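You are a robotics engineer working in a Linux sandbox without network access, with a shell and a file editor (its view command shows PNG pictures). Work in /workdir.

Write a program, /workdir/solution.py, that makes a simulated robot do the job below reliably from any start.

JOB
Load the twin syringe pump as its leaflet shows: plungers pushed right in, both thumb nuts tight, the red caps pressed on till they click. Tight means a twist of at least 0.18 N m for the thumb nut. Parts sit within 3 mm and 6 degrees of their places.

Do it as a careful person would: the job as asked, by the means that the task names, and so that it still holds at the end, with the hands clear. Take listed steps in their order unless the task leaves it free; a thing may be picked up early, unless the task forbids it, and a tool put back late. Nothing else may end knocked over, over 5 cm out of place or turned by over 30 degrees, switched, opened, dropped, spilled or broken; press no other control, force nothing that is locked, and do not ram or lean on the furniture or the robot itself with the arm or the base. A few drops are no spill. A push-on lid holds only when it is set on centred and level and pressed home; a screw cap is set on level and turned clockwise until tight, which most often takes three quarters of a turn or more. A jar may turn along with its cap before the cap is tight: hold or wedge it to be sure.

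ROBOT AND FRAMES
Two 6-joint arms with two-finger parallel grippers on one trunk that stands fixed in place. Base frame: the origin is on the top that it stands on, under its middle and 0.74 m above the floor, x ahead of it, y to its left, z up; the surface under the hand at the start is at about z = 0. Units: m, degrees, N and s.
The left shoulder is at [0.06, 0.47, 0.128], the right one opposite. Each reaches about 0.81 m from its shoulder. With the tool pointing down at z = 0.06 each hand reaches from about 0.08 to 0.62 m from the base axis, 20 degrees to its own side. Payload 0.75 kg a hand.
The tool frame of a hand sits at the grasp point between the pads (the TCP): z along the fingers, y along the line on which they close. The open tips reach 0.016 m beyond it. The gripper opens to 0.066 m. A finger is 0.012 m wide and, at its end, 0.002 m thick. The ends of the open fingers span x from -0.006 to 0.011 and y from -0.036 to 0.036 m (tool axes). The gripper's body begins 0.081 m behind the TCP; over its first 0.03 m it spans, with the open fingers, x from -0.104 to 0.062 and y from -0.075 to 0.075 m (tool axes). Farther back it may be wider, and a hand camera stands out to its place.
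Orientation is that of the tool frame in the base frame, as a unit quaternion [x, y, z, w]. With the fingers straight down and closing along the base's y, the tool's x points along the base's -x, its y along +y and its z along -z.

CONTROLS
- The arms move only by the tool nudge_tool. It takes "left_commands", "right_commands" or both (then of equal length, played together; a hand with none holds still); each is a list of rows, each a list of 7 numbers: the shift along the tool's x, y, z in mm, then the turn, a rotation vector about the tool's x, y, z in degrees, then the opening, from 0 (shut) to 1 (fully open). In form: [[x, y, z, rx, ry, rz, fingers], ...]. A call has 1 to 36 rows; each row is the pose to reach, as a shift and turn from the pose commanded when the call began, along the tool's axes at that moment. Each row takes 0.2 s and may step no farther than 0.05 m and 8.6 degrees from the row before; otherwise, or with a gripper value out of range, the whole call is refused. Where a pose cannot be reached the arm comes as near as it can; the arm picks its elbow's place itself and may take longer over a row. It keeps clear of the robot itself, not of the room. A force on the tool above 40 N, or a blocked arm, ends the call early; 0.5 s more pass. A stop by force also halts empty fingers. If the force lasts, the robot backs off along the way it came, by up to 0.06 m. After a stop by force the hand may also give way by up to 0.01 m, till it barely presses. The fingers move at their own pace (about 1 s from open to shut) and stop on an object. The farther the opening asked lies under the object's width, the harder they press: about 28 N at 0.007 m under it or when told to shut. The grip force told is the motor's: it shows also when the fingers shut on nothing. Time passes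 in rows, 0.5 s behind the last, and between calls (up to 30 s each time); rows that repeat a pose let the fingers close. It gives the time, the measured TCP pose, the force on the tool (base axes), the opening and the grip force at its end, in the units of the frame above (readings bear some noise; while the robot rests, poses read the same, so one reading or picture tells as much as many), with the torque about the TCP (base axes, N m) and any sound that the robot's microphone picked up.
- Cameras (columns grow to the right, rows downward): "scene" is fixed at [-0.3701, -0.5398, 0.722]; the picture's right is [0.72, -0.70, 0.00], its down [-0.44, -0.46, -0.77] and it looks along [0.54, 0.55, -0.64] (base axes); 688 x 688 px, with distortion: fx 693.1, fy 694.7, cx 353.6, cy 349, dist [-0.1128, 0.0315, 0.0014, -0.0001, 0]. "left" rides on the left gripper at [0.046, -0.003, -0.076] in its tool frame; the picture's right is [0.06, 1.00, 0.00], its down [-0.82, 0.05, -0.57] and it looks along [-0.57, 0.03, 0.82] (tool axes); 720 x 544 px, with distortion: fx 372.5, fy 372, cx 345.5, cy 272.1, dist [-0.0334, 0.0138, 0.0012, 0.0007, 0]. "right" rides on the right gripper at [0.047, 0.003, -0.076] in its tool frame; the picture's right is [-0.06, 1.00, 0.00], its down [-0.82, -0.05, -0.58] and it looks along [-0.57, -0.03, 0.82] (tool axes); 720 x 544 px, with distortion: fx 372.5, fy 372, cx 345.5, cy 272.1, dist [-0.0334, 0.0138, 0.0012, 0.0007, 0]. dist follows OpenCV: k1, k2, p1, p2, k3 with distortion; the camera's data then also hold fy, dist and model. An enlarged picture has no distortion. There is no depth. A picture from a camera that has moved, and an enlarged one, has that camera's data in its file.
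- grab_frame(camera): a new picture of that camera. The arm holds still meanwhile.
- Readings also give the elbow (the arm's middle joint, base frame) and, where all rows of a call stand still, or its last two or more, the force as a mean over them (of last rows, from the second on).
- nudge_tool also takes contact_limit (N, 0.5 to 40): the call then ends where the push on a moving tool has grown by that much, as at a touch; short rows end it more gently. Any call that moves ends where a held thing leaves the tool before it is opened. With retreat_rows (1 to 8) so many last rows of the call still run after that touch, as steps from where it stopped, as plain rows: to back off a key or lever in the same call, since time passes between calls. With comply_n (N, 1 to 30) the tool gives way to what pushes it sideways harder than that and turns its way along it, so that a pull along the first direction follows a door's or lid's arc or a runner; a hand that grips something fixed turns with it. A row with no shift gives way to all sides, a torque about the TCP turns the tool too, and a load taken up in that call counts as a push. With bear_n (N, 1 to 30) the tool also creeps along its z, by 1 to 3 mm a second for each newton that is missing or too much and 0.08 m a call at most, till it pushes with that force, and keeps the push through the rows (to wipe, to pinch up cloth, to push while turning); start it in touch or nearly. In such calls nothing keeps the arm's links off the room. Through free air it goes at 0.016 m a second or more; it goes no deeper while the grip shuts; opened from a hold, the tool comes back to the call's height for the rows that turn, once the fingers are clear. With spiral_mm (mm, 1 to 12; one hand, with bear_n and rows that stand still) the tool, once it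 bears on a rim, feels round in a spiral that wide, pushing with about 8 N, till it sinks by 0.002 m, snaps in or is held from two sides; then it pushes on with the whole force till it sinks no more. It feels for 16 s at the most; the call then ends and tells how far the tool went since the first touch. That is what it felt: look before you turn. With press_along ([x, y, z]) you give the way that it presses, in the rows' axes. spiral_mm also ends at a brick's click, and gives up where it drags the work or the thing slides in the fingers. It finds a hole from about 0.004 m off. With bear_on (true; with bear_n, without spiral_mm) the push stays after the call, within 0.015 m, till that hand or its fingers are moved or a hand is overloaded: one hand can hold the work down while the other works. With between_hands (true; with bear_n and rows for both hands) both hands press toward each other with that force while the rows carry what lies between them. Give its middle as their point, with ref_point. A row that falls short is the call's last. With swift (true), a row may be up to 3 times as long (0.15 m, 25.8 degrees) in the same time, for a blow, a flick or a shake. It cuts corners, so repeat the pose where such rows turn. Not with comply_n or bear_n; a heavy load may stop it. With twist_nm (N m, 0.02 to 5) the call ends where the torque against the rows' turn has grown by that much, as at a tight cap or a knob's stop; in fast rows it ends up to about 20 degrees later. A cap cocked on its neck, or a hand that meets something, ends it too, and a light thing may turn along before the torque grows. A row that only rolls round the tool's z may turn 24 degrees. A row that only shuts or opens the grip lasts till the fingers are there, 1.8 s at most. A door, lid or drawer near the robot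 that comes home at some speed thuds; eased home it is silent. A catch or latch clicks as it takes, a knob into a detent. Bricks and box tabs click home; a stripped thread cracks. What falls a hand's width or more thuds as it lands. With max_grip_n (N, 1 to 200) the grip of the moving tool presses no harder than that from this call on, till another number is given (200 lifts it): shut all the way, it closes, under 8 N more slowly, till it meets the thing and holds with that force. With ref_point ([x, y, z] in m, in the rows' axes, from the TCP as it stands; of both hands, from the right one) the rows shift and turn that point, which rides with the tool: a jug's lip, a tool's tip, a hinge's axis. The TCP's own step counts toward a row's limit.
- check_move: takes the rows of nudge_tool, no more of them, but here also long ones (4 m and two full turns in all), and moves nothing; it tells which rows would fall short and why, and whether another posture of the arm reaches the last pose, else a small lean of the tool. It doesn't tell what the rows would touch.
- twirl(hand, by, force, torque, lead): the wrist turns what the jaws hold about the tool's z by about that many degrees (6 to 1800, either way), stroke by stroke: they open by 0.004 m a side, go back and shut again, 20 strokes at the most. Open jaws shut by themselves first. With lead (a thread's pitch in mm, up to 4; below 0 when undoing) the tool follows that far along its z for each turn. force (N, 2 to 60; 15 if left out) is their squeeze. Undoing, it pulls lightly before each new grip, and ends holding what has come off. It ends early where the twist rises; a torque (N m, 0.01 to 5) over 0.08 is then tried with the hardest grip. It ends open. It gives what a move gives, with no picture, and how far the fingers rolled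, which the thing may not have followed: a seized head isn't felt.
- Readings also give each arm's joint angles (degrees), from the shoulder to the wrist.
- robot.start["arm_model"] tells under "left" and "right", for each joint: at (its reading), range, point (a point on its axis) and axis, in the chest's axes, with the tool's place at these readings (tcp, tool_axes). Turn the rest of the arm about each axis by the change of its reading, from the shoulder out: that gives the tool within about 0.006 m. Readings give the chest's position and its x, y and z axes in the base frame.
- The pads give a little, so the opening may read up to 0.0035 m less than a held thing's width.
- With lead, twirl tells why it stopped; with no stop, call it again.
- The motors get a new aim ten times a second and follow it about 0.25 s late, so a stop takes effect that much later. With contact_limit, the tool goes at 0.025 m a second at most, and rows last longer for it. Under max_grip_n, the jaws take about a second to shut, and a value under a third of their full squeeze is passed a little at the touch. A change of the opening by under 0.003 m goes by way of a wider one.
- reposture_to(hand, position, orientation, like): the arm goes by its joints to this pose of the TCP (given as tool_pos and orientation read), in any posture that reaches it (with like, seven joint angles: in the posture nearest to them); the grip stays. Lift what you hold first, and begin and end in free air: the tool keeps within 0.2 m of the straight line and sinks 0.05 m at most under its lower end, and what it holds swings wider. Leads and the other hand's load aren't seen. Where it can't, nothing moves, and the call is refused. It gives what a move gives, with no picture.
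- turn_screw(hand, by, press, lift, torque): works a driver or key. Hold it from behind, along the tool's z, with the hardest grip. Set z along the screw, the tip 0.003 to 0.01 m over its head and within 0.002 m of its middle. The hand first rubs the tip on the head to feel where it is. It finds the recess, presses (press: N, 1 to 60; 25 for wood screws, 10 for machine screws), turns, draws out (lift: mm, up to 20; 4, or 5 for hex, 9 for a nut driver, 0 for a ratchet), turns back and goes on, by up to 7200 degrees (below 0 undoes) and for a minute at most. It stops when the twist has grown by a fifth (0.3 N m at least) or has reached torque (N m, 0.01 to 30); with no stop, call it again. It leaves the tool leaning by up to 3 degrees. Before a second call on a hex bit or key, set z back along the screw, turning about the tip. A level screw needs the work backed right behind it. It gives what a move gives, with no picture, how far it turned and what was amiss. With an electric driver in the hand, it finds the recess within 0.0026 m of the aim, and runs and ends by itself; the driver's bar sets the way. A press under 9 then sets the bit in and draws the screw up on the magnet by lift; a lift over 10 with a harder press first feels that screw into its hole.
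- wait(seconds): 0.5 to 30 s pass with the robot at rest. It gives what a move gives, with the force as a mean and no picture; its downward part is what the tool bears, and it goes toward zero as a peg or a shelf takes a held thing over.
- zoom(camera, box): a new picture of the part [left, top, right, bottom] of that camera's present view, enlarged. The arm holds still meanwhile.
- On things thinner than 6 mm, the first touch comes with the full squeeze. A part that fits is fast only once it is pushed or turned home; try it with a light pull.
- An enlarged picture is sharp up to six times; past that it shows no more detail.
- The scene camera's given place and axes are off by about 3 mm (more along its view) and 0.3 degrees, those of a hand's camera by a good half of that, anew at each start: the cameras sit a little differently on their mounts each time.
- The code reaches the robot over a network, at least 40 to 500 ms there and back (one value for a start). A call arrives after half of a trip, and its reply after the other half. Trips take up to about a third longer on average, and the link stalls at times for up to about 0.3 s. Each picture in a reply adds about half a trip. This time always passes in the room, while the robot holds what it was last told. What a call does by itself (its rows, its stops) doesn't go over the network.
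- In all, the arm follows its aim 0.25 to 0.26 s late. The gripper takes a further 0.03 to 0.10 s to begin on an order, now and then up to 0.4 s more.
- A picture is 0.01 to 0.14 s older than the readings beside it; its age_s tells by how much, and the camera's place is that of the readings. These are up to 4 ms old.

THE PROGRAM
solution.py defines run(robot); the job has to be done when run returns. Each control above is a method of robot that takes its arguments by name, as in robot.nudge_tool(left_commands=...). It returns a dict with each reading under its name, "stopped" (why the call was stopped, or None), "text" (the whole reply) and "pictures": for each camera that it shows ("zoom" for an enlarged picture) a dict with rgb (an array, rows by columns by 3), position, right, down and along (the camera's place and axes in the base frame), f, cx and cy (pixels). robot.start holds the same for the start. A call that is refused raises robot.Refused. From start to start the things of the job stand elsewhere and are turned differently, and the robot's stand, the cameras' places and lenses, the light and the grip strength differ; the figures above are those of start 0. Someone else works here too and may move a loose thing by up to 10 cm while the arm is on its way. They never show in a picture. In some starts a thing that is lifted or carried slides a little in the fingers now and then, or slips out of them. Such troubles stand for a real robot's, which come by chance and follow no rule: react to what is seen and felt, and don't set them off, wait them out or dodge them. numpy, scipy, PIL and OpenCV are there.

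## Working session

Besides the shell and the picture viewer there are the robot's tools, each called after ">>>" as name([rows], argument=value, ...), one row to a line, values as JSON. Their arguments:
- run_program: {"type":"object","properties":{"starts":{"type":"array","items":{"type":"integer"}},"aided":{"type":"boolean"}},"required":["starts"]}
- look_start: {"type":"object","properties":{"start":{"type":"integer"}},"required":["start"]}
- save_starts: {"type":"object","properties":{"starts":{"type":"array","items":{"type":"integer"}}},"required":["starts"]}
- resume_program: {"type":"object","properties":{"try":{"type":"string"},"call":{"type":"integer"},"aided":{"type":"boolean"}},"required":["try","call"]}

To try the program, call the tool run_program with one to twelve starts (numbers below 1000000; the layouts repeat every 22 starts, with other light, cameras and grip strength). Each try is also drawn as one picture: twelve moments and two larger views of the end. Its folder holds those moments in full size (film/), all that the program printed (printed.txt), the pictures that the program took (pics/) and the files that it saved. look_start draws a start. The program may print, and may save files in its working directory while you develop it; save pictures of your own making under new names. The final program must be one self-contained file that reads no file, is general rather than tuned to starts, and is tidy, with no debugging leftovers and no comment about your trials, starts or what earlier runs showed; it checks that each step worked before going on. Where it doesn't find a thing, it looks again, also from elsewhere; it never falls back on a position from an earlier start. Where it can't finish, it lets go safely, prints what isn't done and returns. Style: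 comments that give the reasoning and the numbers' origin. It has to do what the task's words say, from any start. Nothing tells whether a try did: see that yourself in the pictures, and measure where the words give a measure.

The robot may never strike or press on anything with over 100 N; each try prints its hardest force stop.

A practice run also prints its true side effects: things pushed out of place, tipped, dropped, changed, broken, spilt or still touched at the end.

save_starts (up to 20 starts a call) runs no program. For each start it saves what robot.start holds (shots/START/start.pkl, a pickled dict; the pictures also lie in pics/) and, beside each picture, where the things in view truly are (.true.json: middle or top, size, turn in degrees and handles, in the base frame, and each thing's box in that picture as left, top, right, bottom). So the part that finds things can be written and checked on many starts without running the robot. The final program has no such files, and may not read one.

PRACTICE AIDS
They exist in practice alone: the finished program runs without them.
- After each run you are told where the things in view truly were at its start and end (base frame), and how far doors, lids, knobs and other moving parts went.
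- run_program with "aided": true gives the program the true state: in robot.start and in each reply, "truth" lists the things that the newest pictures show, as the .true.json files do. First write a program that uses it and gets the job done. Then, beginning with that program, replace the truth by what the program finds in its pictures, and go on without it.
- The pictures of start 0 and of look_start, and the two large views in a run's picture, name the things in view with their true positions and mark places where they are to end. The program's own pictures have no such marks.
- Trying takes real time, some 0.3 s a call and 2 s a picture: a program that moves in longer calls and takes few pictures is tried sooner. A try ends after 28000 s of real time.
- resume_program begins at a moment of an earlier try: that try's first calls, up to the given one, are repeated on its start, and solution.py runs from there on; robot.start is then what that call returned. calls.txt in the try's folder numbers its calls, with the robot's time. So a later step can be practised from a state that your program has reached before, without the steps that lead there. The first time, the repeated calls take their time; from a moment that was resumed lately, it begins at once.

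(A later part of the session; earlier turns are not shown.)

```bash
cd /workdir && cat src/50_plan.py src/55_find.py
```

```text
# ----------------------------------------------------------------------------------------------
# Planning: which hand takes a part how, and by which way it gets there without touching anything.
# ----------------------------------------------------------------------------------------------

def probes(solids, spacing):
    """Points along the edges of these solids."""
    points = []
    for solid in solids:
        for a, b in solid.corners[solid.edges]:
            points.append(np.linspace(a, b, int(np.linalg.norm(b - a) / spacing) + 2))
    return np.unique(np.concatenate(points).round(4), axis=0)


# The gripper's body as the robot's description spans it, its camera, and the wrist behind them.
GRIPPER = [box('black', -104, 62, -75, 75, -111, -81), box('black', 25, 68, -22, 22, -100, -63),
           turned('black', [(-200, 40), (-111, 40)], 'z', sides=6)]
# The robot's own fixtures: the camera mast, leaning back from the origin, and an arm's foot.
MAST = [turned('black', [(0, 52), (30, 52)], 'z', sides=8),
        Solid('black', rectangle(-25, 25, -25, 25, 30), rectangle(-125, -75, -25, 25, 400))]
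FOOT = [turned('black', [(0, 105), (20, 105)], 'z', sides=8), turned('black', [(20, 60), (160, 60)], 'z', sides=8)]
# The bench beyond the mat's right end belongs to another job, whose things stand up to 90 mm high.
NEIGHBOUR = [box('dark', 220, 600, -400, -15, 0, 90)]

TABLE = np.array([[-0.12, -0.62], [0.62, 0.62]])  # the corners of what the hands can reach of it


@functools.cache
def hand_model(opening):
    """The solids of a hand, and points on them that lie closest together at the fingertips."""
    fingers = finger_solids(opening)
    return fingers + GRIPPER, np.r_[probes(fingers[0::3], 0.008), probes(fingers[1::3] + fingers[2::3], 0.025),
                                    probes(GRIPPER, 0.035)]


class Room:
    """What a hand has to keep clear of, as things stand now."""

    def __init__(self, world, without=None, hands=()):
        self.placed = [(MAST, np.eye(4))] + [(FOOT, shift(arm.shoulder * [1, 1, 0])) for arm in world.arms]
        self.placed += [(NEIGHBOUR, shift(world.mat_end * Y))]
        self.placed += [(GRIPPER + finger_solids(arm.opening), arm.pose()) for arm in hands]
        self.placed += [(thing.shape.bulk, thing.pose()) for thing in world.known() if thing is not without]
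        self.corners = np.concatenate([apply(pose, s.corners) for solids, pose in self.placed for s in solids])

    def distance(self, points, beyond=0.03):
        """How far each point is from the table or a thing; far ones just get `beyond`."""
        flat = points.reshape(-1, 3)
        distance = np.minimum(flat[:, 2], beyond)
        for solids, pose in self.placed:
            local = apply(inv(pose), flat)
            corners = np.concatenate([solid.corners for solid in solids])
            near = np.flatnonzero(np.all((local > corners.min(0) - beyond) & (local < corners.max(0) + beyond), 1))
            for solid in solids if len(near) else ():
                distance[near] = np.minimum(distance[near], solid.distance(local[near]))
        return distance.reshape(points.shape[:-1])

    def floor(self):
        """A function that tells the height of what stands at points of the table."""
        cell = 2 * MM
        heights = np.zeros((np.ptp(TABLE, axis=0)[::-1] / cell).astype(int), np.float32)
        pieces = [apply(pose, solid.corners) for solids, pose in self.placed for solid in solids]
        for corners in sorted(pieces, key=lambda corners: corners[:, 2].max()):
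            outline = cv2.convexHull(((corners[:, :2] - TABLE[0]) / cell).astype(np.int32))
            cv2.fillConvexPoly(heights, outline, corners[:, 2].max())

        def height(points):
            u = np.clip((points[..., :2] - TABLE[0]) / cell, 0, np.array(heights.shape[::-1]) - 1).astype(int)
            return heights[u[..., 1], u[..., 0]]
        return height

    def clearance(self, arm, tools, opening, load=None):
        """The room to spare at each tool pose. The body needs 6 mm more than the fingertips."""
        solids, points = hand_model(round(opening, 3))
        margin = 6 * MM * np.clip(-points[:, 2] / 0.08, 0, 1)
        if load is not None:
            carried = apply(load.local, probes(load.shape.bulk, 0.012))
            points, margin = np.r_[points, carried], np.r_[margin, np.zeros(len(carried))]
        spare = (self.distance(apply(tools, points)) - margin).min(1)
        spare = np.minimum(spare, self.distance(arm.forearms(tools), 0.07).min(1) - 0.04)
        near = np.linalg.norm(self.corners - tools[:, None, :3, 3], axis=2).min(0) < 0.17
        if near.any():
            corners = apply(np.linalg.inv(tools), self.corners[near])
            for solid in solids:
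                spare = np.minimum(spare, solid.distance(corners).min(1) - 4 * MM * (solid in GRIPPER))
        return spare


def strain(arm, tools):
    """What speaks against each tool pose: a lean, a stretched or folded arm, a twisted wrist."""
    cost = np.full(tools.shape[:-2], np.inf)
    down = (tools[..., 2, 2] < -0.55) & (np.abs(tools[..., 2, 1]) < 0.55)
    if down.any():
        T = tools[down]
        q = arm.angles_for(T)
        terms = [np.degrees(np.arccos(np.minimum(-T[:, 2, 2], 1))) / 30, np.degrees(np.arcsin(T[:, 2, 1])) / 8,
                 np.maximum(65 - q[:, 2], 0) / 18, np.maximum(q[:, 2] - 150, 0) / 12,
                 np.maximum(45 - q[:, 4], 0) / 20, q[:, 5] / 130]
        cost[down] = np.where(np.all((q > LOWEST + 4) & (q < HIGHEST - 4), 1), np.square(terms).sum(0), np.inf)
    return cost


def stances(arm, room, tools, opening, approach):
    """The cost of each tool pose, counting the room on its approach. The first axis lists choices
    of which one is enough, so of very many poses only the least strained are checked."""
    cost = strain(arm, tools)
    cases = max(np.isfinite(cost).any(0).sum(), 1)
    np.put_along_axis(cost, np.argsort(cost, 0)[max(1000 // cases, 3):], np.inf, 0)
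    for offset in approach:
        open_ = np.isfinite(cost)
        if open_.any():
            moved = shift(offset) @ tools[open_]
            spare = room.clearance(arm, moved, opening)
            fine = (spare > -0.5 * MM) & arm.reaches(moved)
            cost[open_] += np.where(fine, np.maximum(1 - spare / (4 * MM), 0) ** 2, np.inf)
    return cost


FROM_ABOVE = [0 * Z, 0.025 * Z, 0.055 * Z]
RELAY_COST = 3  # as bad as a lean of 50 degrees
# How much wider than a part the fingers stand: to take it, to take it in a tight place, to let it go.
WIDE, TIGHT, LOOSE = 17 * MM, 6 * MM, 10 * MM

Hold = collections.namedtuple('Hold', 'cost arm grip twin opening')


def holds(world, room, shape, pose, count, gape, approach):
    """For each hand and each of a part's first `count` grips, the best way to hold it at this pose."""
    found = []
    for arm, width in itertools.product(world.arms, np.unique(shape.widths[:count])):
        grips = np.flatnonzero(shape.widths[:count] == width)
        costs = stances(arm, room, pose @ shape.twins[:, None] @ shape.grips[grips], width + gape, approach)
        found += [Hold(cost.min(), arm, grip, shape.twins[cost.argmin()], width + gape)
                  for grip, cost in zip(grips, costs.T) if np.isfinite(cost.min())]
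    return found


def clear_spots(world, room, shape, lay):
    """Poses in which a part lies free, in both arms' reach and well ahead of the mast."""
    board, slab, usual = world.board.pose(), BOARD.solids[0], lay is shape.lays[0]
    poses = np.array([shift([x, y, 0]) @ spin(Z, yaw) for x in np.arange(0.1, 0.4, 0.015) for y in np.arange(-0.18, 0.19, 0.02)
                      for yaw in range(0, 360, 360 if shape is NUT and usual else 30)
                      if max(np.hypot(*(arm.shoulder[:2] - [x, y])) for arm in world.arms) < 0.62])
    outline = apply(lay, probes(shape.bulk, 0.015)) * [1, 1, 0]
    poses[slab.distance(apply(inv(board) @ poses, outline + 0.005 * Z)).max(1) < -0.004, 2, 3] = slab.corners[:, 2].max()
    if shape in (BAR, YOKE) and usual:  # long enough to lie across a pair of rails, between their notches
        poses = np.r_[poses, [board @ shift(np.array(place) * MM) @ spin(Z, yaw)
                              for place in ((-55, 90, 24.1), (50, 90, 25.1)) for yaw in (90, -90)]]
    # Taken 9 mm up, the outline is 9 mm from what bears it: nothing else may come nearer.
    return poses[room.distance(apply(poses, outline + 0.009 * Z)).min(1) > 0.008] @ lay


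def relay(world, room, shape, lay, ends, best):
    """The spot at which a hold of each of `ends` is easiest, if that costs less than `best`;
    gives the cost, the spot and the hold of the first end."""
    def most_upright(hold):
        tools = shape.twins @ shape.grips[hold.grip]
        lean = np.degrees(np.arccos(np.clip(-(lay @ tools)[:, 2, 2], -1, 1)))
        return hold.cost + (lean.min() / 30) ** 2, hold, tools[lean < lean.min() + 0.5]
    spots, result = clear_spots(world, room, shape, lay), (best, None, None)
    # Each end keeps its eight best grips. Strain is quickly told, so it sets the order of the spots.
    ends = [sorted(map(most_upright, end), key=lambda choice: choice[0])[:8] for end in ends]
    least = sum(np.min([hold.cost + strain(hold.arm, spots @ tools[:, None]).min(0) for _, hold, tools in end], 0)
                for end in ends) + RELAY_COST
    for tried, n in enumerate(np.argsort(least)[:150]):
        if least[n] >= result[0] - 0.03 * tried:  # the longer the search, the more a spot has to promise
            break
        costs = [[hold.cost + stances(hold.arm, room, spots[n] @ tools, shape.widths[hold.grip] + WIDE, FROM_ABOVE[::2]).min()
                  for _, hold, tools in end] for end in ends]
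        cost = sum(map(min, costs)) + RELAY_COST
        if cost < result[0]:
            result = cost, spots[n], ends[0][np.argmin(costs[0])][1]
    return result


def plan(world, part, seat, approach, movable):
    """The next move of a part toward its seat: a hold and None to bring it there, or a hold and a
    spot to lay it down where a hand can take it as the seat needs. None and None if no hand fits."""
    shape, room = part.shape, Room(world, part)
    gives = holds(world, room, shape, seat, shape.seating, LOOSE, approach)
    if not gives:
        raise Trouble(f'no hand can get at the place of the {part.name}')
    for count, gape, lays in ((shape.seating, WIDE, shape.lays[:1]), (len(shape.grips), TIGHT, shape.lays)):
        takes = holds(world, room, shape, part.pose(), count, gape, FROM_ABOVE)
        best = min([(take.cost + give.cost, None, take) for take in takes for give in gives if take[1:3] == give[1:3]],
                   key=lambda choice: choice[0], default=(np.inf, None, None))
        for lay in lays if takes and movable else ():
            if min(take.cost for take in takes) + min(give.cost for give in gives) + RELAY_COST < best[0]:
                ends = [takes, gives] if lay is lays[0] else [takes]
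                best = min(best, relay(world, room, shape, lay, ends, best[0]), key=lambda choice: choice[0])
            if best[2]:
                say('plan', part.name, 'cost %.1f' % best[0], best[2].arm.name, 'grip', best[2].grip, 'gape', gape, 'lay', [k for k, l in enumerate(lays) if l is lay], best[1] is not None and best[1][:3, 3] * 1e3)
                break
        if best[2]:
            return best[2], best[1]
    return None, None


def set_aside(world, arm, wanted):
    """A pose in which a hand can lay its part down just as it holds it: as wanted, or near there."""
    part, room = arm.load, Room(world, arm.load)
    for spots in itertools.chain([wanted[None]], (clear_spots(world, room, part.shape, lay) for lay in part.shape.lays)):
        spots = (spots[:, None] @ part.shape.twins).reshape(-1, 4, 4)
        cost = stances(arm, room, spots @ inv(part.local), arm.width + TIGHT, FROM_ABOVE)
        if np.isfinite(cost).any():
            return spots[(cost + np.linalg.norm(spots[:, :3, 3] - wanted[:3, 3], axis=1) / 0.2).argmin()]
    raise Trouble(f'there is nowhere to lay the {part.name} down')


def tool_pose(point, facing, lean=0):
    """Fingers down, the camera looking toward the heading `facing`, the fingers leaning that way."""
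    return shift(point) @ spin(Z, facing) @ spin(Y, 180 - lean)


def lookout(world, point, distance):
    """The arm and tool pose from which a hand's camera best sees a point, well above its fingers."""
    room, choices = Room(world), []
    for arm in (arm for arm in world.arms if arm.load is None):
        sighted = apply(arm.eye.local, distance * unit([0, -0.36, 1]))
        tools = np.array([tool_pose(point, facing, lean) @ shift(-sighted)
                          for facing in range(0, 360, 20) for lean in (-25, -10, 5, 20)])
        cost = strain(arm, tools) + np.where(room.clearance(arm, tools, FULL_OPENING) > 0.02, 0, np.inf)
        cost += np.abs(arm.angles_for(tools) - arm.angles).max(1) / 60
        choices.append((cost.min(), arm, tools[cost.argmin()]))
    cost, arm, tool = min(choices, key=lambda choice: choice[0])
    return (arm, tool) if np.isfinite(cost) else None


def raised(arm, angles, height):
    """A posture this much higher, drawn in toward the shoulder where the arm is too short."""
    pose = shift(height * Z) @ arm.pose(angles)
    wrist = pose[:3, 3] - HAND * pose[:3, 2] - arm.shoulder
    out = np.hypot(*wrist[:2])
    pose[:2, 3] -= wrist[:2] / out * max(out - np.sqrt(max(0.57 ** 2 - wrist[2] ** 2, 0.01)), 0)
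    return arm.angles_for(pose) if height else angles


def sweep(arm, stops):
    """Readings a row apart through these postures: at most 28 mm and 6.5 degrees, eased at the ends."""
    fine = np.concatenate([np.linspace(a, b, 24)[1:] for a, b in zip(stops, stops[1:])])
    fine = np.r_[stops[:1], fine]
    poses = [arm.forward(q) for q in fine]
    run = np.cumsum([0] + [max(d / 0.028, a / 6.5) + 1e-6 for d, a in map(apart, poses, poses[1:])])
    rows = int(run[-1]) + 4
    speed = np.minimum(np.minimum(np.arange(1, rows + 1), np.arange(rows, 0, -1)) / 3, 1)
    marks = np.cumsum(speed) / speed.sum() * run[-1]
    return np.transpose([np.interp(marks, run, joint) for joint in fine.T])


def route(world, arm, pose):
    """A free way to a tool pose: straight in the joints, over what lies between, or round the mast."""
    room = Room(world, arm.load, [other for other in world.arms if other is not arm])
    goal = arm.angles_for(pose)
    ends = room.clearance(arm, np.array([arm.pose(), pose]), arm.opening, arm.load)
    best, heights = None, (0, .04, .09, .15, .22)
    for first, second, detour in sorted(itertools.product(heights, heights, (0, .1)), key=sum):
        stops = [arm.angles, raised(arm, arm.angles, first), raised(arm, goal, second), goal]
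        if detour:
            halfway = arm.pose((stops[1] + stops[2]) / 2)
            halfway[0, 3] = 0.2  # between the mast and the leaflet
            stops.insert(2, arm.angles_for(halfway))
        path = sweep(arm, stops)
        tools = np.array([arm.pose(q) for q in path])
        # Under way the arm trails and sags by a centimetre or two; near the ends less will do.
        gone = np.linalg.norm(tools[:, None, :3, 3] - [arm.pose()[:3, 3], pose[:3, 3]], axis=2)
        wanted = np.minimum((ends - 3 * MM + 0.25 * gone).min(1), 0.02)
        lacking = (wanted - room.clearance(arm, tools, arm.opening, arm.load)).max()
        if best is None or lacking < best[0]:
            best = lacking, path
        if lacking < 0:
            break
    if best[0] > 0.012:
        raise Trouble(f'there is no free way for the {arm.name} arm')
    return best[1]
# ----------------------------------------------------------------------------------------------
# Finding: every way in which a thing could lie is scored by colour; edges then confirm the best.
# ----------------------------------------------------------------------------------------------

# The paints that colour alone tells apart, common ones first; the first three are grounds.
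TELLING = ('mat', 'board', 'white', 'dark', 'blue', 'red', 'orange', 'green')
LABELS = np.array([TELLING.index(name) if name in TELLING else -1
                   for name in ({'bright': 'white', 'seal': 'white', 'knurled': 'dark'}.get(paint, paint) for paint in PAINTS)])


def tint(rgb):
    """Brightness and two colour ratios, as logarithms; the 0.04 keeps the grain of dark parts down."""
    red, green, blue = np.moveaxis(np.log(np.asarray(rgb, np.float32) + 0.04), -1, 0)
    return np.stack([(red + green + blue) / 3, red - green, blue - green], -1)


def paint_labels(picture):
    """The likeliest telling paint of each pixel, the mat being the measure of the light."""
    seen, paints = tint(cv2.blur(picture.rgb, (3, 3)) / 255), tint([PAINTS[name] for name in TELLING])
    mat = (np.abs(seen - paints[0]) < [0.7, 0.11, 0.11]).all(2) & (picture.hidden == 0)
    if mat.mean() > 0.02:
        seen += paints[0] - np.median(seen[mat], 0)
    # Vivid paints vary more in their ratios than grey ones.
    vivid = 0.07 + 0.2 * np.hypot(*paints[:, 1:].T)
    misfits = [(((seen - paint) / np.float32([0.4, v, v])) ** 2).sum(2) + 3 * np.log(v) for paint, v in zip(paints, vivid)]
    labels = np.argmin(misfits, 0)
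    # Greys go by brightness alone: against the mat the board is at +0.2, and dark things at -0.25 or less.
    greys = np.array([3, 1, 2])[np.digitize(seen[..., 0] - paints[0, 0], [-0.08, 0.4])]
    return np.where(picture.hidden > 0, -1, np.where(np.isin(labels, [1, 2, 3]), greys, labels))


def swatch(shape, rest):
    """Sample points of a lying shape: within each telling paint, and on a ring just outside it."""
    rng = np.random.default_rng(0)
    cell = np.abs(apply(rest, shape.corners)[:, :2]).max() / 50
    above = Picture(dict(rgb=np.zeros((160, 160, 3)), f=5 / cell, cx=80, cy=80, position=5 * Z,
                         right=X, down=-Y, along=-Z))
    pixels = np.indices((160, 160))[::-1].reshape(2, -1).T
    depth, paint, _ = cast(above, [(shape.solids, inv(above.given) @ rest)], pixels)
    top = np.maximum(5 - depth, 0).reshape(160, 160)
    points = np.c_[(pixels - 80) * [cell, -cell], np.maximum(top.ravel() - 3 * MM, 0)]
    label = np.where(np.isfinite(depth), LABELS[paint], -1)
    inside = {k: rng.choice(points[label == k], 32) for k in np.unique(label[label >= 0])}
    margin = min(int(3 * MM / cell) + 3, 20)
    near, far = (cv2.dilate(top, cv2.getStructuringElement(cv2.MORPH_ELLIPSE, (2 * m + 1,) * 2)).ravel()
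                 for m in (margin, margin + 2))
    return inside, rng.choice(np.c_[points[:, :2], far][(far > 0) & (near == 0)], 32)


def lay(places, points):
    """Points of a lying shape at each of many places (x, y, z, yaw in rad)."""
    x, y, z, yaw = places.T[..., None].astype(np.float32)
    u, v, w = points.T.astype(np.float32)
    return np.stack([x + np.cos(yaw) * u - np.sin(yaw) * v, y + np.sin(yaw) * u + np.cos(yaw) * v, z + w], -1)


class Finder:
    """Looks for things in one picture."""

    def __init__(self, world, picture, eye):
        self.world, self.picture, self.eye = world, picture, eye
        self.labels = paint_labels(picture)

    def evidence(self, label):
        """Where the picture shows a paint that no known thing accounts for."""
        shown = self.labels == label
        for thing in self.world.known():
            same = [solid for solid in thing.shape.solids
                    if LABELS[PAINT_INDEX[solid.paint]] == label or thing.shape is LEAFLET]
            shown &= self.picture.silhouette(same, inv(self.eye.pose()) @ thing.pose()) == 0
        return shown

    def sampler(self, mask, blur):
        """A function that reads the mask, blurred by so many metres of the table, at points."""
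        view, scale = inv(self.eye.pose()).astype(np.float32), self.picture.f / (1.2 * self.eye.pose()[2, 3])
        width = int(3 * blur * scale) | 3
        image = np.pad(cv2.blur(mask.astype(np.float32), (width, width)), 1)

        def read(points):
            u = np.clip(self.picture.project(apply(view, points)) + 1.5, 0, self.picture.size + 1).astype(int)
            return image[u[..., 1], u[..., 0]]
        return read

    def guesses(self, shape, rest, floor):
        """The best few (score, pose) of a shape that rests in this way on whatever is under it."""
        rng = np.random.default_rng(0)
        inside, ring = swatch(shape, rest)
        size = np.ptp(apply(rest, shape.corners)[:, :2], axis=0)
        step = np.clip(size.min() / 4, 0.004, 0.016)
        turn = min(2 * step / size.max(), 0.5)
        masks = [self.evidence(k) for k in inside] + [np.isin(self.labels, [k for k in range(3) if k not in inside])]
        feet = np.concatenate(list(inside.values()))

        def score(places, blur, every=1):
            *paints, ground = [self.sampler(mask, blur) for mask in masks]
            places[:, 2] = 0 if shape in FIXTURES else floor(lay(places, feet[::2 * every])).max(1)
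            shares = [read(lay(places, points[::every])).mean(1) for read, points in zip(paints, inside.values())]
            # Seen aslant, the thing itself may hide a point of the ring or its foot, but not both.
            around = np.maximum(*[ground(lay(places, ring[::every] * [1, 1, up])) for up in (0, 1)]).mean(1)
            # One picture leaves the height open, and lying high on something is the less likely.
            return np.prod(shares, 0) ** (1 / len(shares)) * (0.3 + 0.7 * around) * np.maximum(1 - 4 * places[:, 2], 0)

        # A first sieve: the centre of the shape's rarest paint has to fall near pixels of that paint.
        centre = inside[max(inside)].mean(0)
        grid = np.mgrid[tuple(slice(*ends, step) for ends in TABLE.T)].reshape(2, -1).T
        grid = grid[grid[:, 1] > self.world.mat_end]
        grid = np.c_[grid, centre[2] + floor(grid) * (shape not in FIXTURES)]
        eye = self.eye.pose()[:3, 3]
        grid = grid[np.linalg.norm(grid - eye, axis=1) < 2 * eye[2]]  # farther off, the view is too flat
        promise = self.sampler(masks[-2], max(inside[max(inside)].std(0).max(), step))(grid)
        promise *= 0.1 + self.sampler(masks[-1], size.max() / 1.5)(grid)
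        grid = grid[np.argsort(-promise)[:min((promise > 0.002).sum(), 1500)]]
        if not len(grid):
            return []
        yaws = np.arange(0, 2 * np.pi, turn)
        places = np.c_[np.repeat(grid, len(yaws), 0), np.tile(yaws, len(grid))]
        places[:, :2] = lay(places, -centre[None])[:, 0, :2]
        places = places[np.argsort(-score(places, step / 2.5, 4))[:2000]]
        for share, count in ((0.4, 24), (0.2, 10), (0.1, 6), (0, 6)):
            scores, kept = score(places, max(share * step, 1.5 * MM)), []
            order = np.argsort(-scores)
            while len(order) and len(kept) < count:
                kept.append(order[0])
                away = places[order] - places[order[0]]
                order = order[np.hypot(*away[:, :2].T) + np.abs(np.sin(away[:, 3] / 2)) * size.max()
                              > max(3 * step, size.max() / 4)]
            if share:
                places = np.repeat(places[kept], 80, 0)
                places += share * rng.standard_normal(places.shape) * [step, step, 0, turn]
        return [(scores[k], shift(places[k, :3]) @ spin(Z, np.degrees(places[k, 3])) @ rest) for k in kept]

    def find(self, thing):
        """Gives a lost thing the pose that this picture bears out best, if any does."""
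        shape, floor = thing.shape, Room(self.world).floor()
        # Things mostly lie the usual way up: another rest has to show clearly better.
        guesses = sorted([(score - 0.1 * (k > 0), pose) for k, rest in enumerate(shape.rests)
                          for score, pose in self.guesses(shape, rest, floor)
                          if all(np.linalg.norm(apply(pose, shape.middle) - decoy) > 0.015 for decoy in self.world.decoys)],
                         key=lambda guess: -guess[0])
        # The pump and the board stand level, the leaflet as nearly as it is known; parts may lie on an edge.
        sink, rock = {PUMP: (.2, .05), BOARD: (.2, .05), LEAFLET: (1.5, .5)}.get(shape, (6, 5))
        doubt = spread([60, 60, sink], [rock, rock, 15])
        best = None
        for colour, pose in guesses[:6]:
            if colour < max(0.2, 0.6 * guesses[0][0]):
                break
            own = adjoint(frame(pose[:3, :3].T, shape.middle))
            thing.put(pose, own @ doubt @ own.T)
            fit, gain = self.world.fit(self.picture, self.eye, [thing], self.world.known())
            merit = fit.refine([0]) + 0.5 * colour
            say('   guess', thing.name, 'colour %.2f support %.2f/%d' % (colour, fit.support[0], fit.count[0]), thing.middle() * 1e3, '%.0f' % heading(pose[:3, 0]))
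            if fit.support[0] > 0.55 and fit.count[0] > 8 and (best is None or merit > best[0]):
                best = merit, pose, own @ doubt @ own.T, fit, gain
        thing.lose()
        if best:
            thing.put(*best[1:3])
            self.world.adopt(*best[3:], self.eye, [thing])
            if shape not in FIXTURES:
                self.ground(thing)
        return thing.found

    def ground(self, thing):
        """One picture tells the distance badly, but a part rests on what is under it."""
        pose, slope = thing.pose(), thing.slope()
        gap = Room(self.world, thing).distance(apply(pose, probes(thing.shape.bulk, 0.003))).min()
        self.world.belief.observe(pose[2, :3] @ (slope[:3] - skew(thing.shape.middle) @ slope[3:]), -gap, 1.5 * MM)
```

```bash
cd /workdir && cat src/60_task.py src/70_job.py
```

```text
# ----------------------------------------------------------------------------------------------
# Handling: taking a part up, bringing it to a pose, letting it go.
# ----------------------------------------------------------------------------------------------

class Hands:
    def __init__(self, robot):
        self.robot, self.world = robot, World(robot)

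    def go(self, arm, pose):
        arm.travel(route(self.world, arm, pose))

    def park(self, arm):
        pose = tool_pose([0.33, arm.shoulder[1], 0.33], 0)
        if apart(arm.pose(), pose)[0] > 0.04:
            self.go(arm, pose)

    def take_turn(self, arm):
        for other in self.world.arms:
            if other is not arm:
                self.park(other)

    def scan(self, eye, things, points=None):
        """One picture, searched for those of these things that are lost; true if none is left."""
        world = self.world
        picture = world.picture(eye, points, closest=6)
        world.match(picture, eye, world.landmarks)
        finder = Finder(world, picture, eye)
        return all([thing.found or finder.find(thing) for thing in things])

    def hover(self, point, distance):
        """Brings a free hand's camera over a point; gives that camera, if any can get there."""
        view = lookout(self.world, point, distance)
        if view:
            self.take_turn(view[0])
            view[0].grip(FULL_OPENING)
            self.go(*view)
            return view[0].eye

    def search(self, things, near=None):
        """Looks for lost things: where one was last, with the scene camera, then all over the table."""
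        world = self.world

        def from_above(x, y, distance):
            eye = self.hover([x, y, 0.01], distance)
            return eye and self.scan(eye, things)
        if near is not None and from_above(*near[:2], 0.27):
            return
        for arm in world.arms:
            self.park(arm)
        for y0, y1 in ((-500, 50), (-100, 450)) if world.known() else ((-500, 450),):
            if self.scan(world.scene, things, box('mat', -50, 480, y0, y1, 0, 60).corners):
                return
        # Till the leaflet is known, the hands stay higher than its top.
        distance = 0.33 if world.known(LEAFLET) else 0.42
        for y, x in itertools.product((-0.36, -0.18, 0, 0.18, 0.36), (0.28, 0.08)):
            if from_above(x, y, distance):
                return
        raise Trouble('not found: ' + ', '.join(thing.name for thing in things if not thing.found))

    def orient(self, eye, cap):
        """A cap's outline is the same either way round, but its groove lies 2 mm off its middle,
        toward the open end. True if the groove shows."""
        picture = self.world.picture(eye, apply(cap.pose(), CAP.corners), closest=4)
        if not self.world.match(picture, eye, [cap]):
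            return False
        pose = inv(eye.pose()) @ cap.pose()
        facing = 6.5 * MM * unit(inv(pose)[:3, 3] * [1, 0, 1])
        offsets = np.arange(-3.5, 3.5, 0.1) * MM
        rings = [rot(Y, a) @ facing + CAP.middle + np.outer(offsets, Y) for a in range(-40, 41, 10)]
        u = np.clip(picture.project(apply(pose, rings)) + 0.5, 0, picture.size - 1).astype(int)
        red = picture.rgb[u[..., 1], u[..., 0], 0].mean(0)
        say('groove', offsets[red.argmin()] * 1e3, red.min() / np.median(red))
        if offsets[red.argmin()] > 0:
            cap.put(cap.pose() @ shift(2 * CAP.middle) @ spin(Z, 180), spread(2, 3))
        return red.min() < 0.9 * np.median(red)

    def locate(self, parts):
        """Finds parts and confirms each in a further, closer picture: two views also fix its height."""
        world, doubtful, near = self.world, list(parts), None
        world.decoys, fresh = [], set()
        for _ in range(len(parts) + 6):
            lost = [part for part in doubtful if not part.found]
            if lost:
                self.search(lost, near)
                fresh.update(lost)
            part = doubtful[0]
            near = part.middle()
            eye = self.hover(near, 0.2)
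            if eye is None:
                raise Trouble(f'the {part.name} lies out of reach')
            picture = world.picture(eye)
            world.match(picture, eye, world.landmarks)
            for other in list(doubtful):
                seen = apply(inv(eye.pose()), other.middle())
                if np.linalg.norm(seen) < 0.3 and picture.shows(picture.project(seen), 40):
                    other.loosen(lying(other.pose(), 1.5, 2, 1))
                    if world.match(picture, eye, [other]) and (other.shape is not CAP or self.orient(eye, other)):
                        doubtful.remove(other)
            if not doubtful:
                return
            if part in doubtful:
                part.lose()
                if not Finder(world, picture, eye).find(part) and part in fresh:
                    world.decoys.append(near)
                fresh.add(part)
        raise Trouble(f'the {doubtful[0].name} does not show clearly')

    def survey(self):
        world = self.world
        for arm in world.arms:
            arm.grip(FULL_OPENING)
            arm.travel(sweep(arm, [arm.angles, raised(arm, arm.angles, max(0.33 - arm.pose()[2, 3], 0.01))]))
        for arm in world.arms:
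            self.park(arm)
            world.calibrate(arm)
        self.search(world.things[:3])
        world.mat_end = world.pump.middle()[1] - 0.62  # the pump stands that far from it
        self.locate(world.things[3:])

    def see(self, arm, thing, *landmarks):
        """Looks at a thing with a hand's camera; true if it and the first landmark are where expected."""
        points = None if landmarks else apply(thing.pose(), thing.shape.corners)
        # A pinch lets a part slide between the pads and pivot on them: mostly a little, at times far.
        for slide in (1, 6) if thing is arm.load else (0,):
            own = adjoint(inv(thing.local))
            thing.loosen(own @ spread([1, 0.1, 1], [0.2, 2, 0.2]) @ own.T * slide ** 2)
            seen = self.world.look(arm.eye, [thing, *landmarks], points, closest=1.3)
            if thing in seen:
                break
        return all(one in seen for one in (thing, *landmarks[:1]))

    def check(self, arm, thing, *landmarks):
        if not self.see(arm, thing, *landmarks):
            names = ' and the '.join(one.name for one in (thing, *landmarks[:1]))
            raise Trouble(f'the picture does not show the {names} as expected')

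    def reach(self, part, hold):
        """Brings the open fingers round a part, looking at it three times on the way down."""
        arm, arm.width = hold.arm, part.shape.widths[hold.grip]

        def tool(height):
            return shift(height * Z) @ part.pose() @ hold.twin @ part.shape.grips[hold.grip]
        self.take_turn(arm)
        arm.grip(hold.opening)
        self.go(arm, tool(0.055))
        for height, within in ((0.055, 8 * MM), (0.022, (hold.opening - arm.width) / 8), (0, 1 * MM)):
            arm.settle(tool(height), within)
            self.check(arm, part)
        arm.settle(tool(0), 1 * MM)

    def pick(self, part, hold):
        arm = hold.arm
        self.reach(part, hold)
        arm.grip(0)
        arm.load, arm.source = part, part.pose()
        part.put(part.pose() @ hold.twin, spread(1.5, 2), arm)
        if not arm.holding():
            raise Trouble(f'the fingers have not closed on the {part.name}')

    def lift(self, arm):
        arm.travel(arm.line(shift(0.05 * Z) @ arm.pose(), 8 * MM))
        self.check(arm, arm.load)
        say('held', arm.load.local[:3, 3] * 1e3, arm.opening, arm.reply[arm.name + '_finger_force'])

    def stance(self, arm, pose, approach):
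        """The twin of the held part with which the hand is best placed at this pose."""
        part = arm.load
        tools = pose @ part.shape.twins @ inv(part.local)
        cost = stances(arm, Room(self.world, part), tools, arm.width + 0.004, approach)
        if not np.isfinite(cost.min()):
            raise Trouble(f'the {part.name} sits in the hand so that it cannot go to its place')
        return part.shape.twins[cost.argmin()]

    def let_go(self, arm):
        part, arm.load = arm.load, None
        part.put(part.pose(), spread(1.5, 2))
        arm.grip(arm.width + LOOSE)

    def withdraw(self, arm):
        arm.travel(arm.line(shift(0.045 * Z) @ arm.pose(), 8 * MM))

    def lay_down(self, arm, wanted):
        """Lowers the held part till something bears it, at the wanted pose or on a free spot near it."""
        part, spot = arm.load, set_aside(self.world, arm, wanted)
        self.go(arm, shift(0.045 * Z) @ spot @ inv(part.local))
        self.check(arm, part)
        for height in (0.028, 0.012):
            arm.travel(arm.line(shift(height * Z) @ spot @ inv(part.local)))
        arm.push(shift(-0.008 * Z) @ spot @ inv(part.local), -Z, 6, apply(part.local, part.shape.middle))
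        self.let_go(arm)
        if abs(arm.pose()[2, 1]) > 0.3:  # one finger is under the part: it has to slide out
            arm.travel(arm.line(arm.pose() @ shift(-0.02 * Z)))
        self.withdraw(arm)

    def fetch(self, part, seat, approach):
        """Gets a part into a hand that can bring it to its seat, by way of the table if need be."""
        for _ in range(6):
            hold, spot = plan(self.world, part, seat, approach, movable=True)
            if hold is None:
                raise Trouble(f'no hand can take the {part.name} as it lies')
            self.pick(part, hold)
            self.lift(hold.arm)
            if spot is None:
                return hold.arm
            self.lay_down(hold.arm, spot)
            if not self.see(hold.arm, part):
                self.locate([part])
        raise Trouble(f'the {part.name} does not come to lie as a hand needs it')

    def free(self, arm):
        """Empties a hand after some trouble, and takes it up and away."""
        if arm.load and arm.holding():
            self.lay_down(arm, arm.source)
        elif arm.load:
            self.let_go(arm)
        elif arm.fingers == 0:
            arm.grip(arm.opening + LOOSE)
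        if arm.pose()[2, 3] < 0.15:
            self.withdraw(arm)

    def recover(self, parts):
        """Finds out how things stand after some trouble with these parts."""
        world = self.world
        for arm in world.arms:
            self.free(arm)
        for arm in world.arms:
            self.park(arm)
        picture = world.picture(world.scene, box('mat', -50, 480, -500, 450, 0, 60).corners)
        seen = world.match(picture, world.scene, world.landmarks)
        for landmark in world.landmarks:
            if landmark not in seen:
                near = landmark.middle() if landmark.found else None
                landmark.lose()
                self.search([landmark], near)
        self.locate(parts)
# ----------------------------------------------------------------------------------------------
# The job, in the leaflet's order.
# ----------------------------------------------------------------------------------------------

class Seat:
    """A part's place on the pump, in mm in the pump's frame, and how the part gets there.

    It goes in along `way`, led by its point `nose`. At `gap` short of the place it is still 3 to
    4 mm clear of everything. It has to be aimed to within `fit`, may be pushed with `force` (N),
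    and is home when it is seen less than `slack` short: caught on anything, it would be more.
    """

    def __init__(self, shape, place, way, gap, fit, slack, force=10, nose=(0, 0, 0)):
        self.shape, self.pose, self.way, self.force = shape, shift(np.array(place) * MM), way, force
        self.gap, self.fit, self.slack, self.nose = gap * MM, fit * MM, slack * MM, np.array(nose) * MM


# A nut drops over its stud's pilot to a height of 100 mm, and is tight 6 mm further down.
NUT_TRAVEL = 5.8 * MM
TIGHT_TWIST = 0.28  # N m: the 0.18 that is asked, and three times the scatter of the wrist's reading
SEATS = ([Seat(BARREL, (x, -5.5, 75), -Z, 12, 1, 2.5) for x in (-34, 34)]
         + [Seat(BAR, (0, 12, 85.2), -Z, 24, 1.3, 3), Seat(NUT, (0, 12, 100), -Z, 9, 0.9, 2)]
         + [Seat(PLUNGER, (x, -49.5, 75.3), Y, 89, 0.9, 1.5, 5, (0, 125, 0)) for x in (-34, 34)]
         + [Seat(YOKE, (0, -66.2, 59.2), -Z, 50, 1.2, 3), Seat(NUT, (0, -66.2, 100), -Z, 9, 0.9, 2)]
         + [Seat(CAP, (x, 86, 75), -Y, 11, 1, 2, 7) for x in (-34, 34)])


class Job(Hands):
    def __init__(self, robot):
        super().__init__(robot)
        self.done, self.troubled, self.troubles = [], None, collections.Counter()

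    def goal(self, seat, short=0.0):
        return self.world.pump.pose() @ shift(-seat.way * short) @ seat.pose

    def approach(self, seat):
        """Shifts from a seat at which the hand has to be free: on its way in, and up from there."""
        way = self.world.pump.pose()[:3, :3] @ seat.way
        return [-way * short for short in (0, seat.gap / 2, seat.gap + 0.03)] + [0.03 * Z]

    def offset(self, part, seat):
        """How far a part's middle is short of its place, and how far to the side of it."""
        offset = apply(inv(self.goal(seat)), part.middle()) - part.shape.middle
        return -offset @ seat.way, np.linalg.norm(np.cross(offset, seat.way))

    def engaged(self, part, seat):
        """Whether a part is on its way into a seat, so that it can only go in or out along it."""
        short, aside = self.offset(part, seat)
        return -0.01 < short < seat.gap - 3 * MM and aside < 5 * MM

    def aim(self, arm, seat, twin, landmarks):
        """Brings the held part to the mouth of its seat, by looks and moves."""
        part, nose = arm.load, apply(inv(twin), seat.nose)
        way = self.goal(seat)[:3, :3] @ seat.way
        # A run-up in one direction takes the play out of the joints.
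        for extra, within in [(20, 5 * MM), (9, 3 * MM)] + [(0, 0.85 * seat.fit)] * 5:
            def goal():
                return self.goal(seat, seat.gap + extra * MM) @ twin @ inv(part.local)
            arm.settle(goal(), within, apply(part.local, nose), way)
            self.check(arm, part, *landmarks)
            miss = arm.miss(goal(), apply(part.local, nose), way)
            say('align', miss / MM, step_between(goal(), arm.pose())[3:] * 57.3)
            if not extra and np.linalg.norm(miss) < seat.fit and apart(goal(), arm.pose())[1] < 1.5:
                return

    def drive(self, arm, seat, twin, landmarks):
        """Pushes the held part on into its seat, while that gains ground. True if it is home."""
        part, way = arm.load, self.goal(seat)[:3, :3] @ seat.way
        short = self.offset(part, seat)[0]
        # The first stretch goes straight on as it was aimed; after that the seat guides the part.
        past = 4 * MM if seat.way[1] else 1 * MM  # what goes in downward needs no pressing
        goal = shift(way * min(short + past, 0.06)) @ arm.pose()
        while True:
            before, arm.sounds = short, []
            left = arm.push(goal, way, seat.force, apply(part.local @ inv(twin), seat.nose))
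            if arm.sounds[-1:] == ['snap']:
                return True
            self.check(arm, part, *landmarks)
            short, aside = self.offset(part, seat)
            say('  == pushed left %.1f short %.1f aside %.1f' % (left / MM, short / MM, aside / MM))
            if short < seat.slack and aside < 4 * MM and seat.shape is not CAP:
                return True
            if before - short < 2 * MM:
                return False
            goal = self.goal(seat, -4 * MM) @ twin @ inv(part.local)

    def insert(self, arm, seat):
        """Brings the held part into its seat; where it catches, it is drawn back and aimed anew."""
        part, way = arm.load, self.goal(seat)[:3, :3] @ seat.way
        # Plungers and caps go onto a barrel, which has some play in its saddles.
        landmarks = [self.world.pump] + [barrel for barrel in self.world.known(BARREL)
                                         if seat.way[1] and self.offset(barrel, seat)[1] < 0.01]
        twin = self.stance(arm, self.goal(seat), self.approach(seat))
        if not self.engaged(part, seat):
            self.go(arm, self.goal(seat, seat.gap + 0.035) @ twin @ inv(part.local))
        for _ in range(4):
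            home = False
            try:
                if not self.engaged(part, seat):
                    self.aim(arm, seat, twin, landmarks)
                home = self.drive(arm, seat, twin, landmarks)
                if home:
                    return
            finally:
                if not home and arm.holding():
                    back = seat.gap + 0.03 - self.offset(part, seat)[0]
                    arm.travel(arm.line(shift(-way * back) @ arm.pose(), 5 * MM))
        raise Trouble(f'the {part.name} does not go into its place')

    def tighten(self, arm, nut, seat):
        """Screws a nut down its stud in strokes of the wrist, taking a new grip for each."""
        running, twists = [], [0]
        for _ in range(14):
            arm.roll(-158 - arm.angles[5])
            running += [arm.roll(3) for _ in range(1 if running else 3)]
            nut.loosen(spread([0.1, 0.1, 1], 0.1))
            self.check(arm, nut, self.world.pump)
            height, tool = self.offset(nut, seat)[0], arm.pose()
            say('stroke', height * 1e3, self.offset(nut, seat)[1] * 1e3)
            upright = frame(turn_onto(tool[:3, 2], -Z) @ tool[:3, :3], self.goal(seat, height + 0.02)[:3, 3])
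            arm.settle(upright, 1 * MM, 0.012 * Z, Z)
            arm.grip(0, squeeze=26)  # the pads then slip at 0.4 N m, which spares the thread
            # The twist can rise by 0.3 N m in 18 degrees, and slipping pads would walk the pump away.
            stride = 156 if height > 2.3 * MM - NUT_TRAVEL and max(twists) < 0.15 else 20
            twists = [0, 0]
            while arm.angles[5] < 150 and min(twists[-2:]) < TIGHT_TWIST and sum(np.array(twists) > 0.23) < 8:
                step = stride if twists[-1] < 0.1 else np.clip((TIGHT_TWIST - twists[-1]) / 0.008, 4, 20)
                twists.append(arm.roll(min(step, 156 - arm.angles[5])) - np.mean(running))
            say(np.mean(running), np.round(twists, 2).tolist())
            arm.grip(arm.width + LOOSE)
            if min(twists[-2:]) >= TIGHT_TWIST or sum(np.array(twists) > 0.23) >= 8:
                return
        raise Trouble('the thumb nut does not get tight')

    def install(self, part, seat):
        pump, goal, approach = self.world.pump, self.goal(seat), self.approach(seat)
        if self.engaged(part, seat):
            hold, _ = plan(self.world, part, goal, approach, movable=False)
            if hold is None:
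                raise Trouble(f'no hand can get at the {part.name} in its place')
            arm = hold.arm
            # A nut may be on its thread already: it must not be pulled at.
            (self.reach if seat.shape is NUT else self.pick)(part, hold)
        else:
            arm = self.fetch(part, goal, approach)
        if arm.load:
            self.insert(arm, seat)
            self.let_go(arm)
        part.put(part.pose(), spread(1.5, 2), pump)
        if seat.shape is NUT:
            self.tighten(arm, part, seat)
        self.withdraw(arm)
        self.check(arm, part, pump)
        short, aside = self.offset(part, seat)
        say('  == released', part.name, short * 1e3, aside * 1e3, arm.sounds)
        short += NUT_TRAVEL * (seat.shape is NUT)
        if seat.shape is CAP and arm.sounds[-1:] != ['snap']:
            raise Trouble('the cap has popped off its catch again')
        if short > seat.slack + 0.5 * MM or aside > 3.5 * MM:
            raise Trouble(f'the {part.name} is {np.hypot(short, aside) / MM:.0f} mm off its place')

    def choose(self, seat):
        """The part for a seat: one that is in it already, else the least troubled, else the nearest."""
        def rank(part):
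            if not part.found:
                return True, self.troubles[part], 1
            return (not self.engaged(part, seat), self.troubles[part],
                    np.linalg.norm(part.middle() - self.goal(seat)[:3, 3]))
        return min((part for part in self.world.things if part.shape is seat.shape and part not in self.done), key=rank)

    def review(self, part):
        """Looks at things anew after trouble with a part. Till the bar is on, the barrels lie loose."""
        loose = self.done[:] if len(self.done) < 3 else []
        if part.found:
            part.put(part.pose(), spread(1.5, 2), part.parent if part.parent in self.world.arms else None)
        self.recover([part] + loose)
        for barrel, seat in zip(loose, SEATS):
            if np.abs(self.offset(barrel, seat)).max() > 4 * MM:
                self.done = self.done[:SEATS.index(seat)]
            else:
                barrel.put(barrel.pose(), spread(1.5, 2), self.world.pump)

    def step(self):
        """Fills the next seat. After trouble it looks at things anew, and may go on with a like part."""
        part = self.troubled
        try:
            if part:
                self.review(part)
            seat = SEATS[len(self.done)]
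            part = self.choose(seat)
            if not part.found:
                self.locate([part])
            self.install(part, seat)
            self.done.append(part)
            self.troubled = None
        except Trouble as trouble:
            say('TROUBLE', trouble)
            self.troubles[part] += 1
            if self.troubles[part] > 7:
                raise
            print(f'trying again: {trouble}')
            self.troubled = part

    def work(self):
        self.survey()
        while len(self.done) < len(SEATS):
            self.step()

    def finish(self):
        for arm in self.world.arms:
            try:
                self.free(arm)
                self.park(arm)
            except Trouble as trouble:
                print(f'the {arm.name} hand is not clear: {trouble}')


def run(robot):
    job = Job(robot)
    try:
        job.work()
    except Trouble as trouble:
        print(f'giving up: {trouble}')
    job.finish()
    for seat in SEATS[len(job.done):]:
        print(f'not done: {seat.shape.name}')
```

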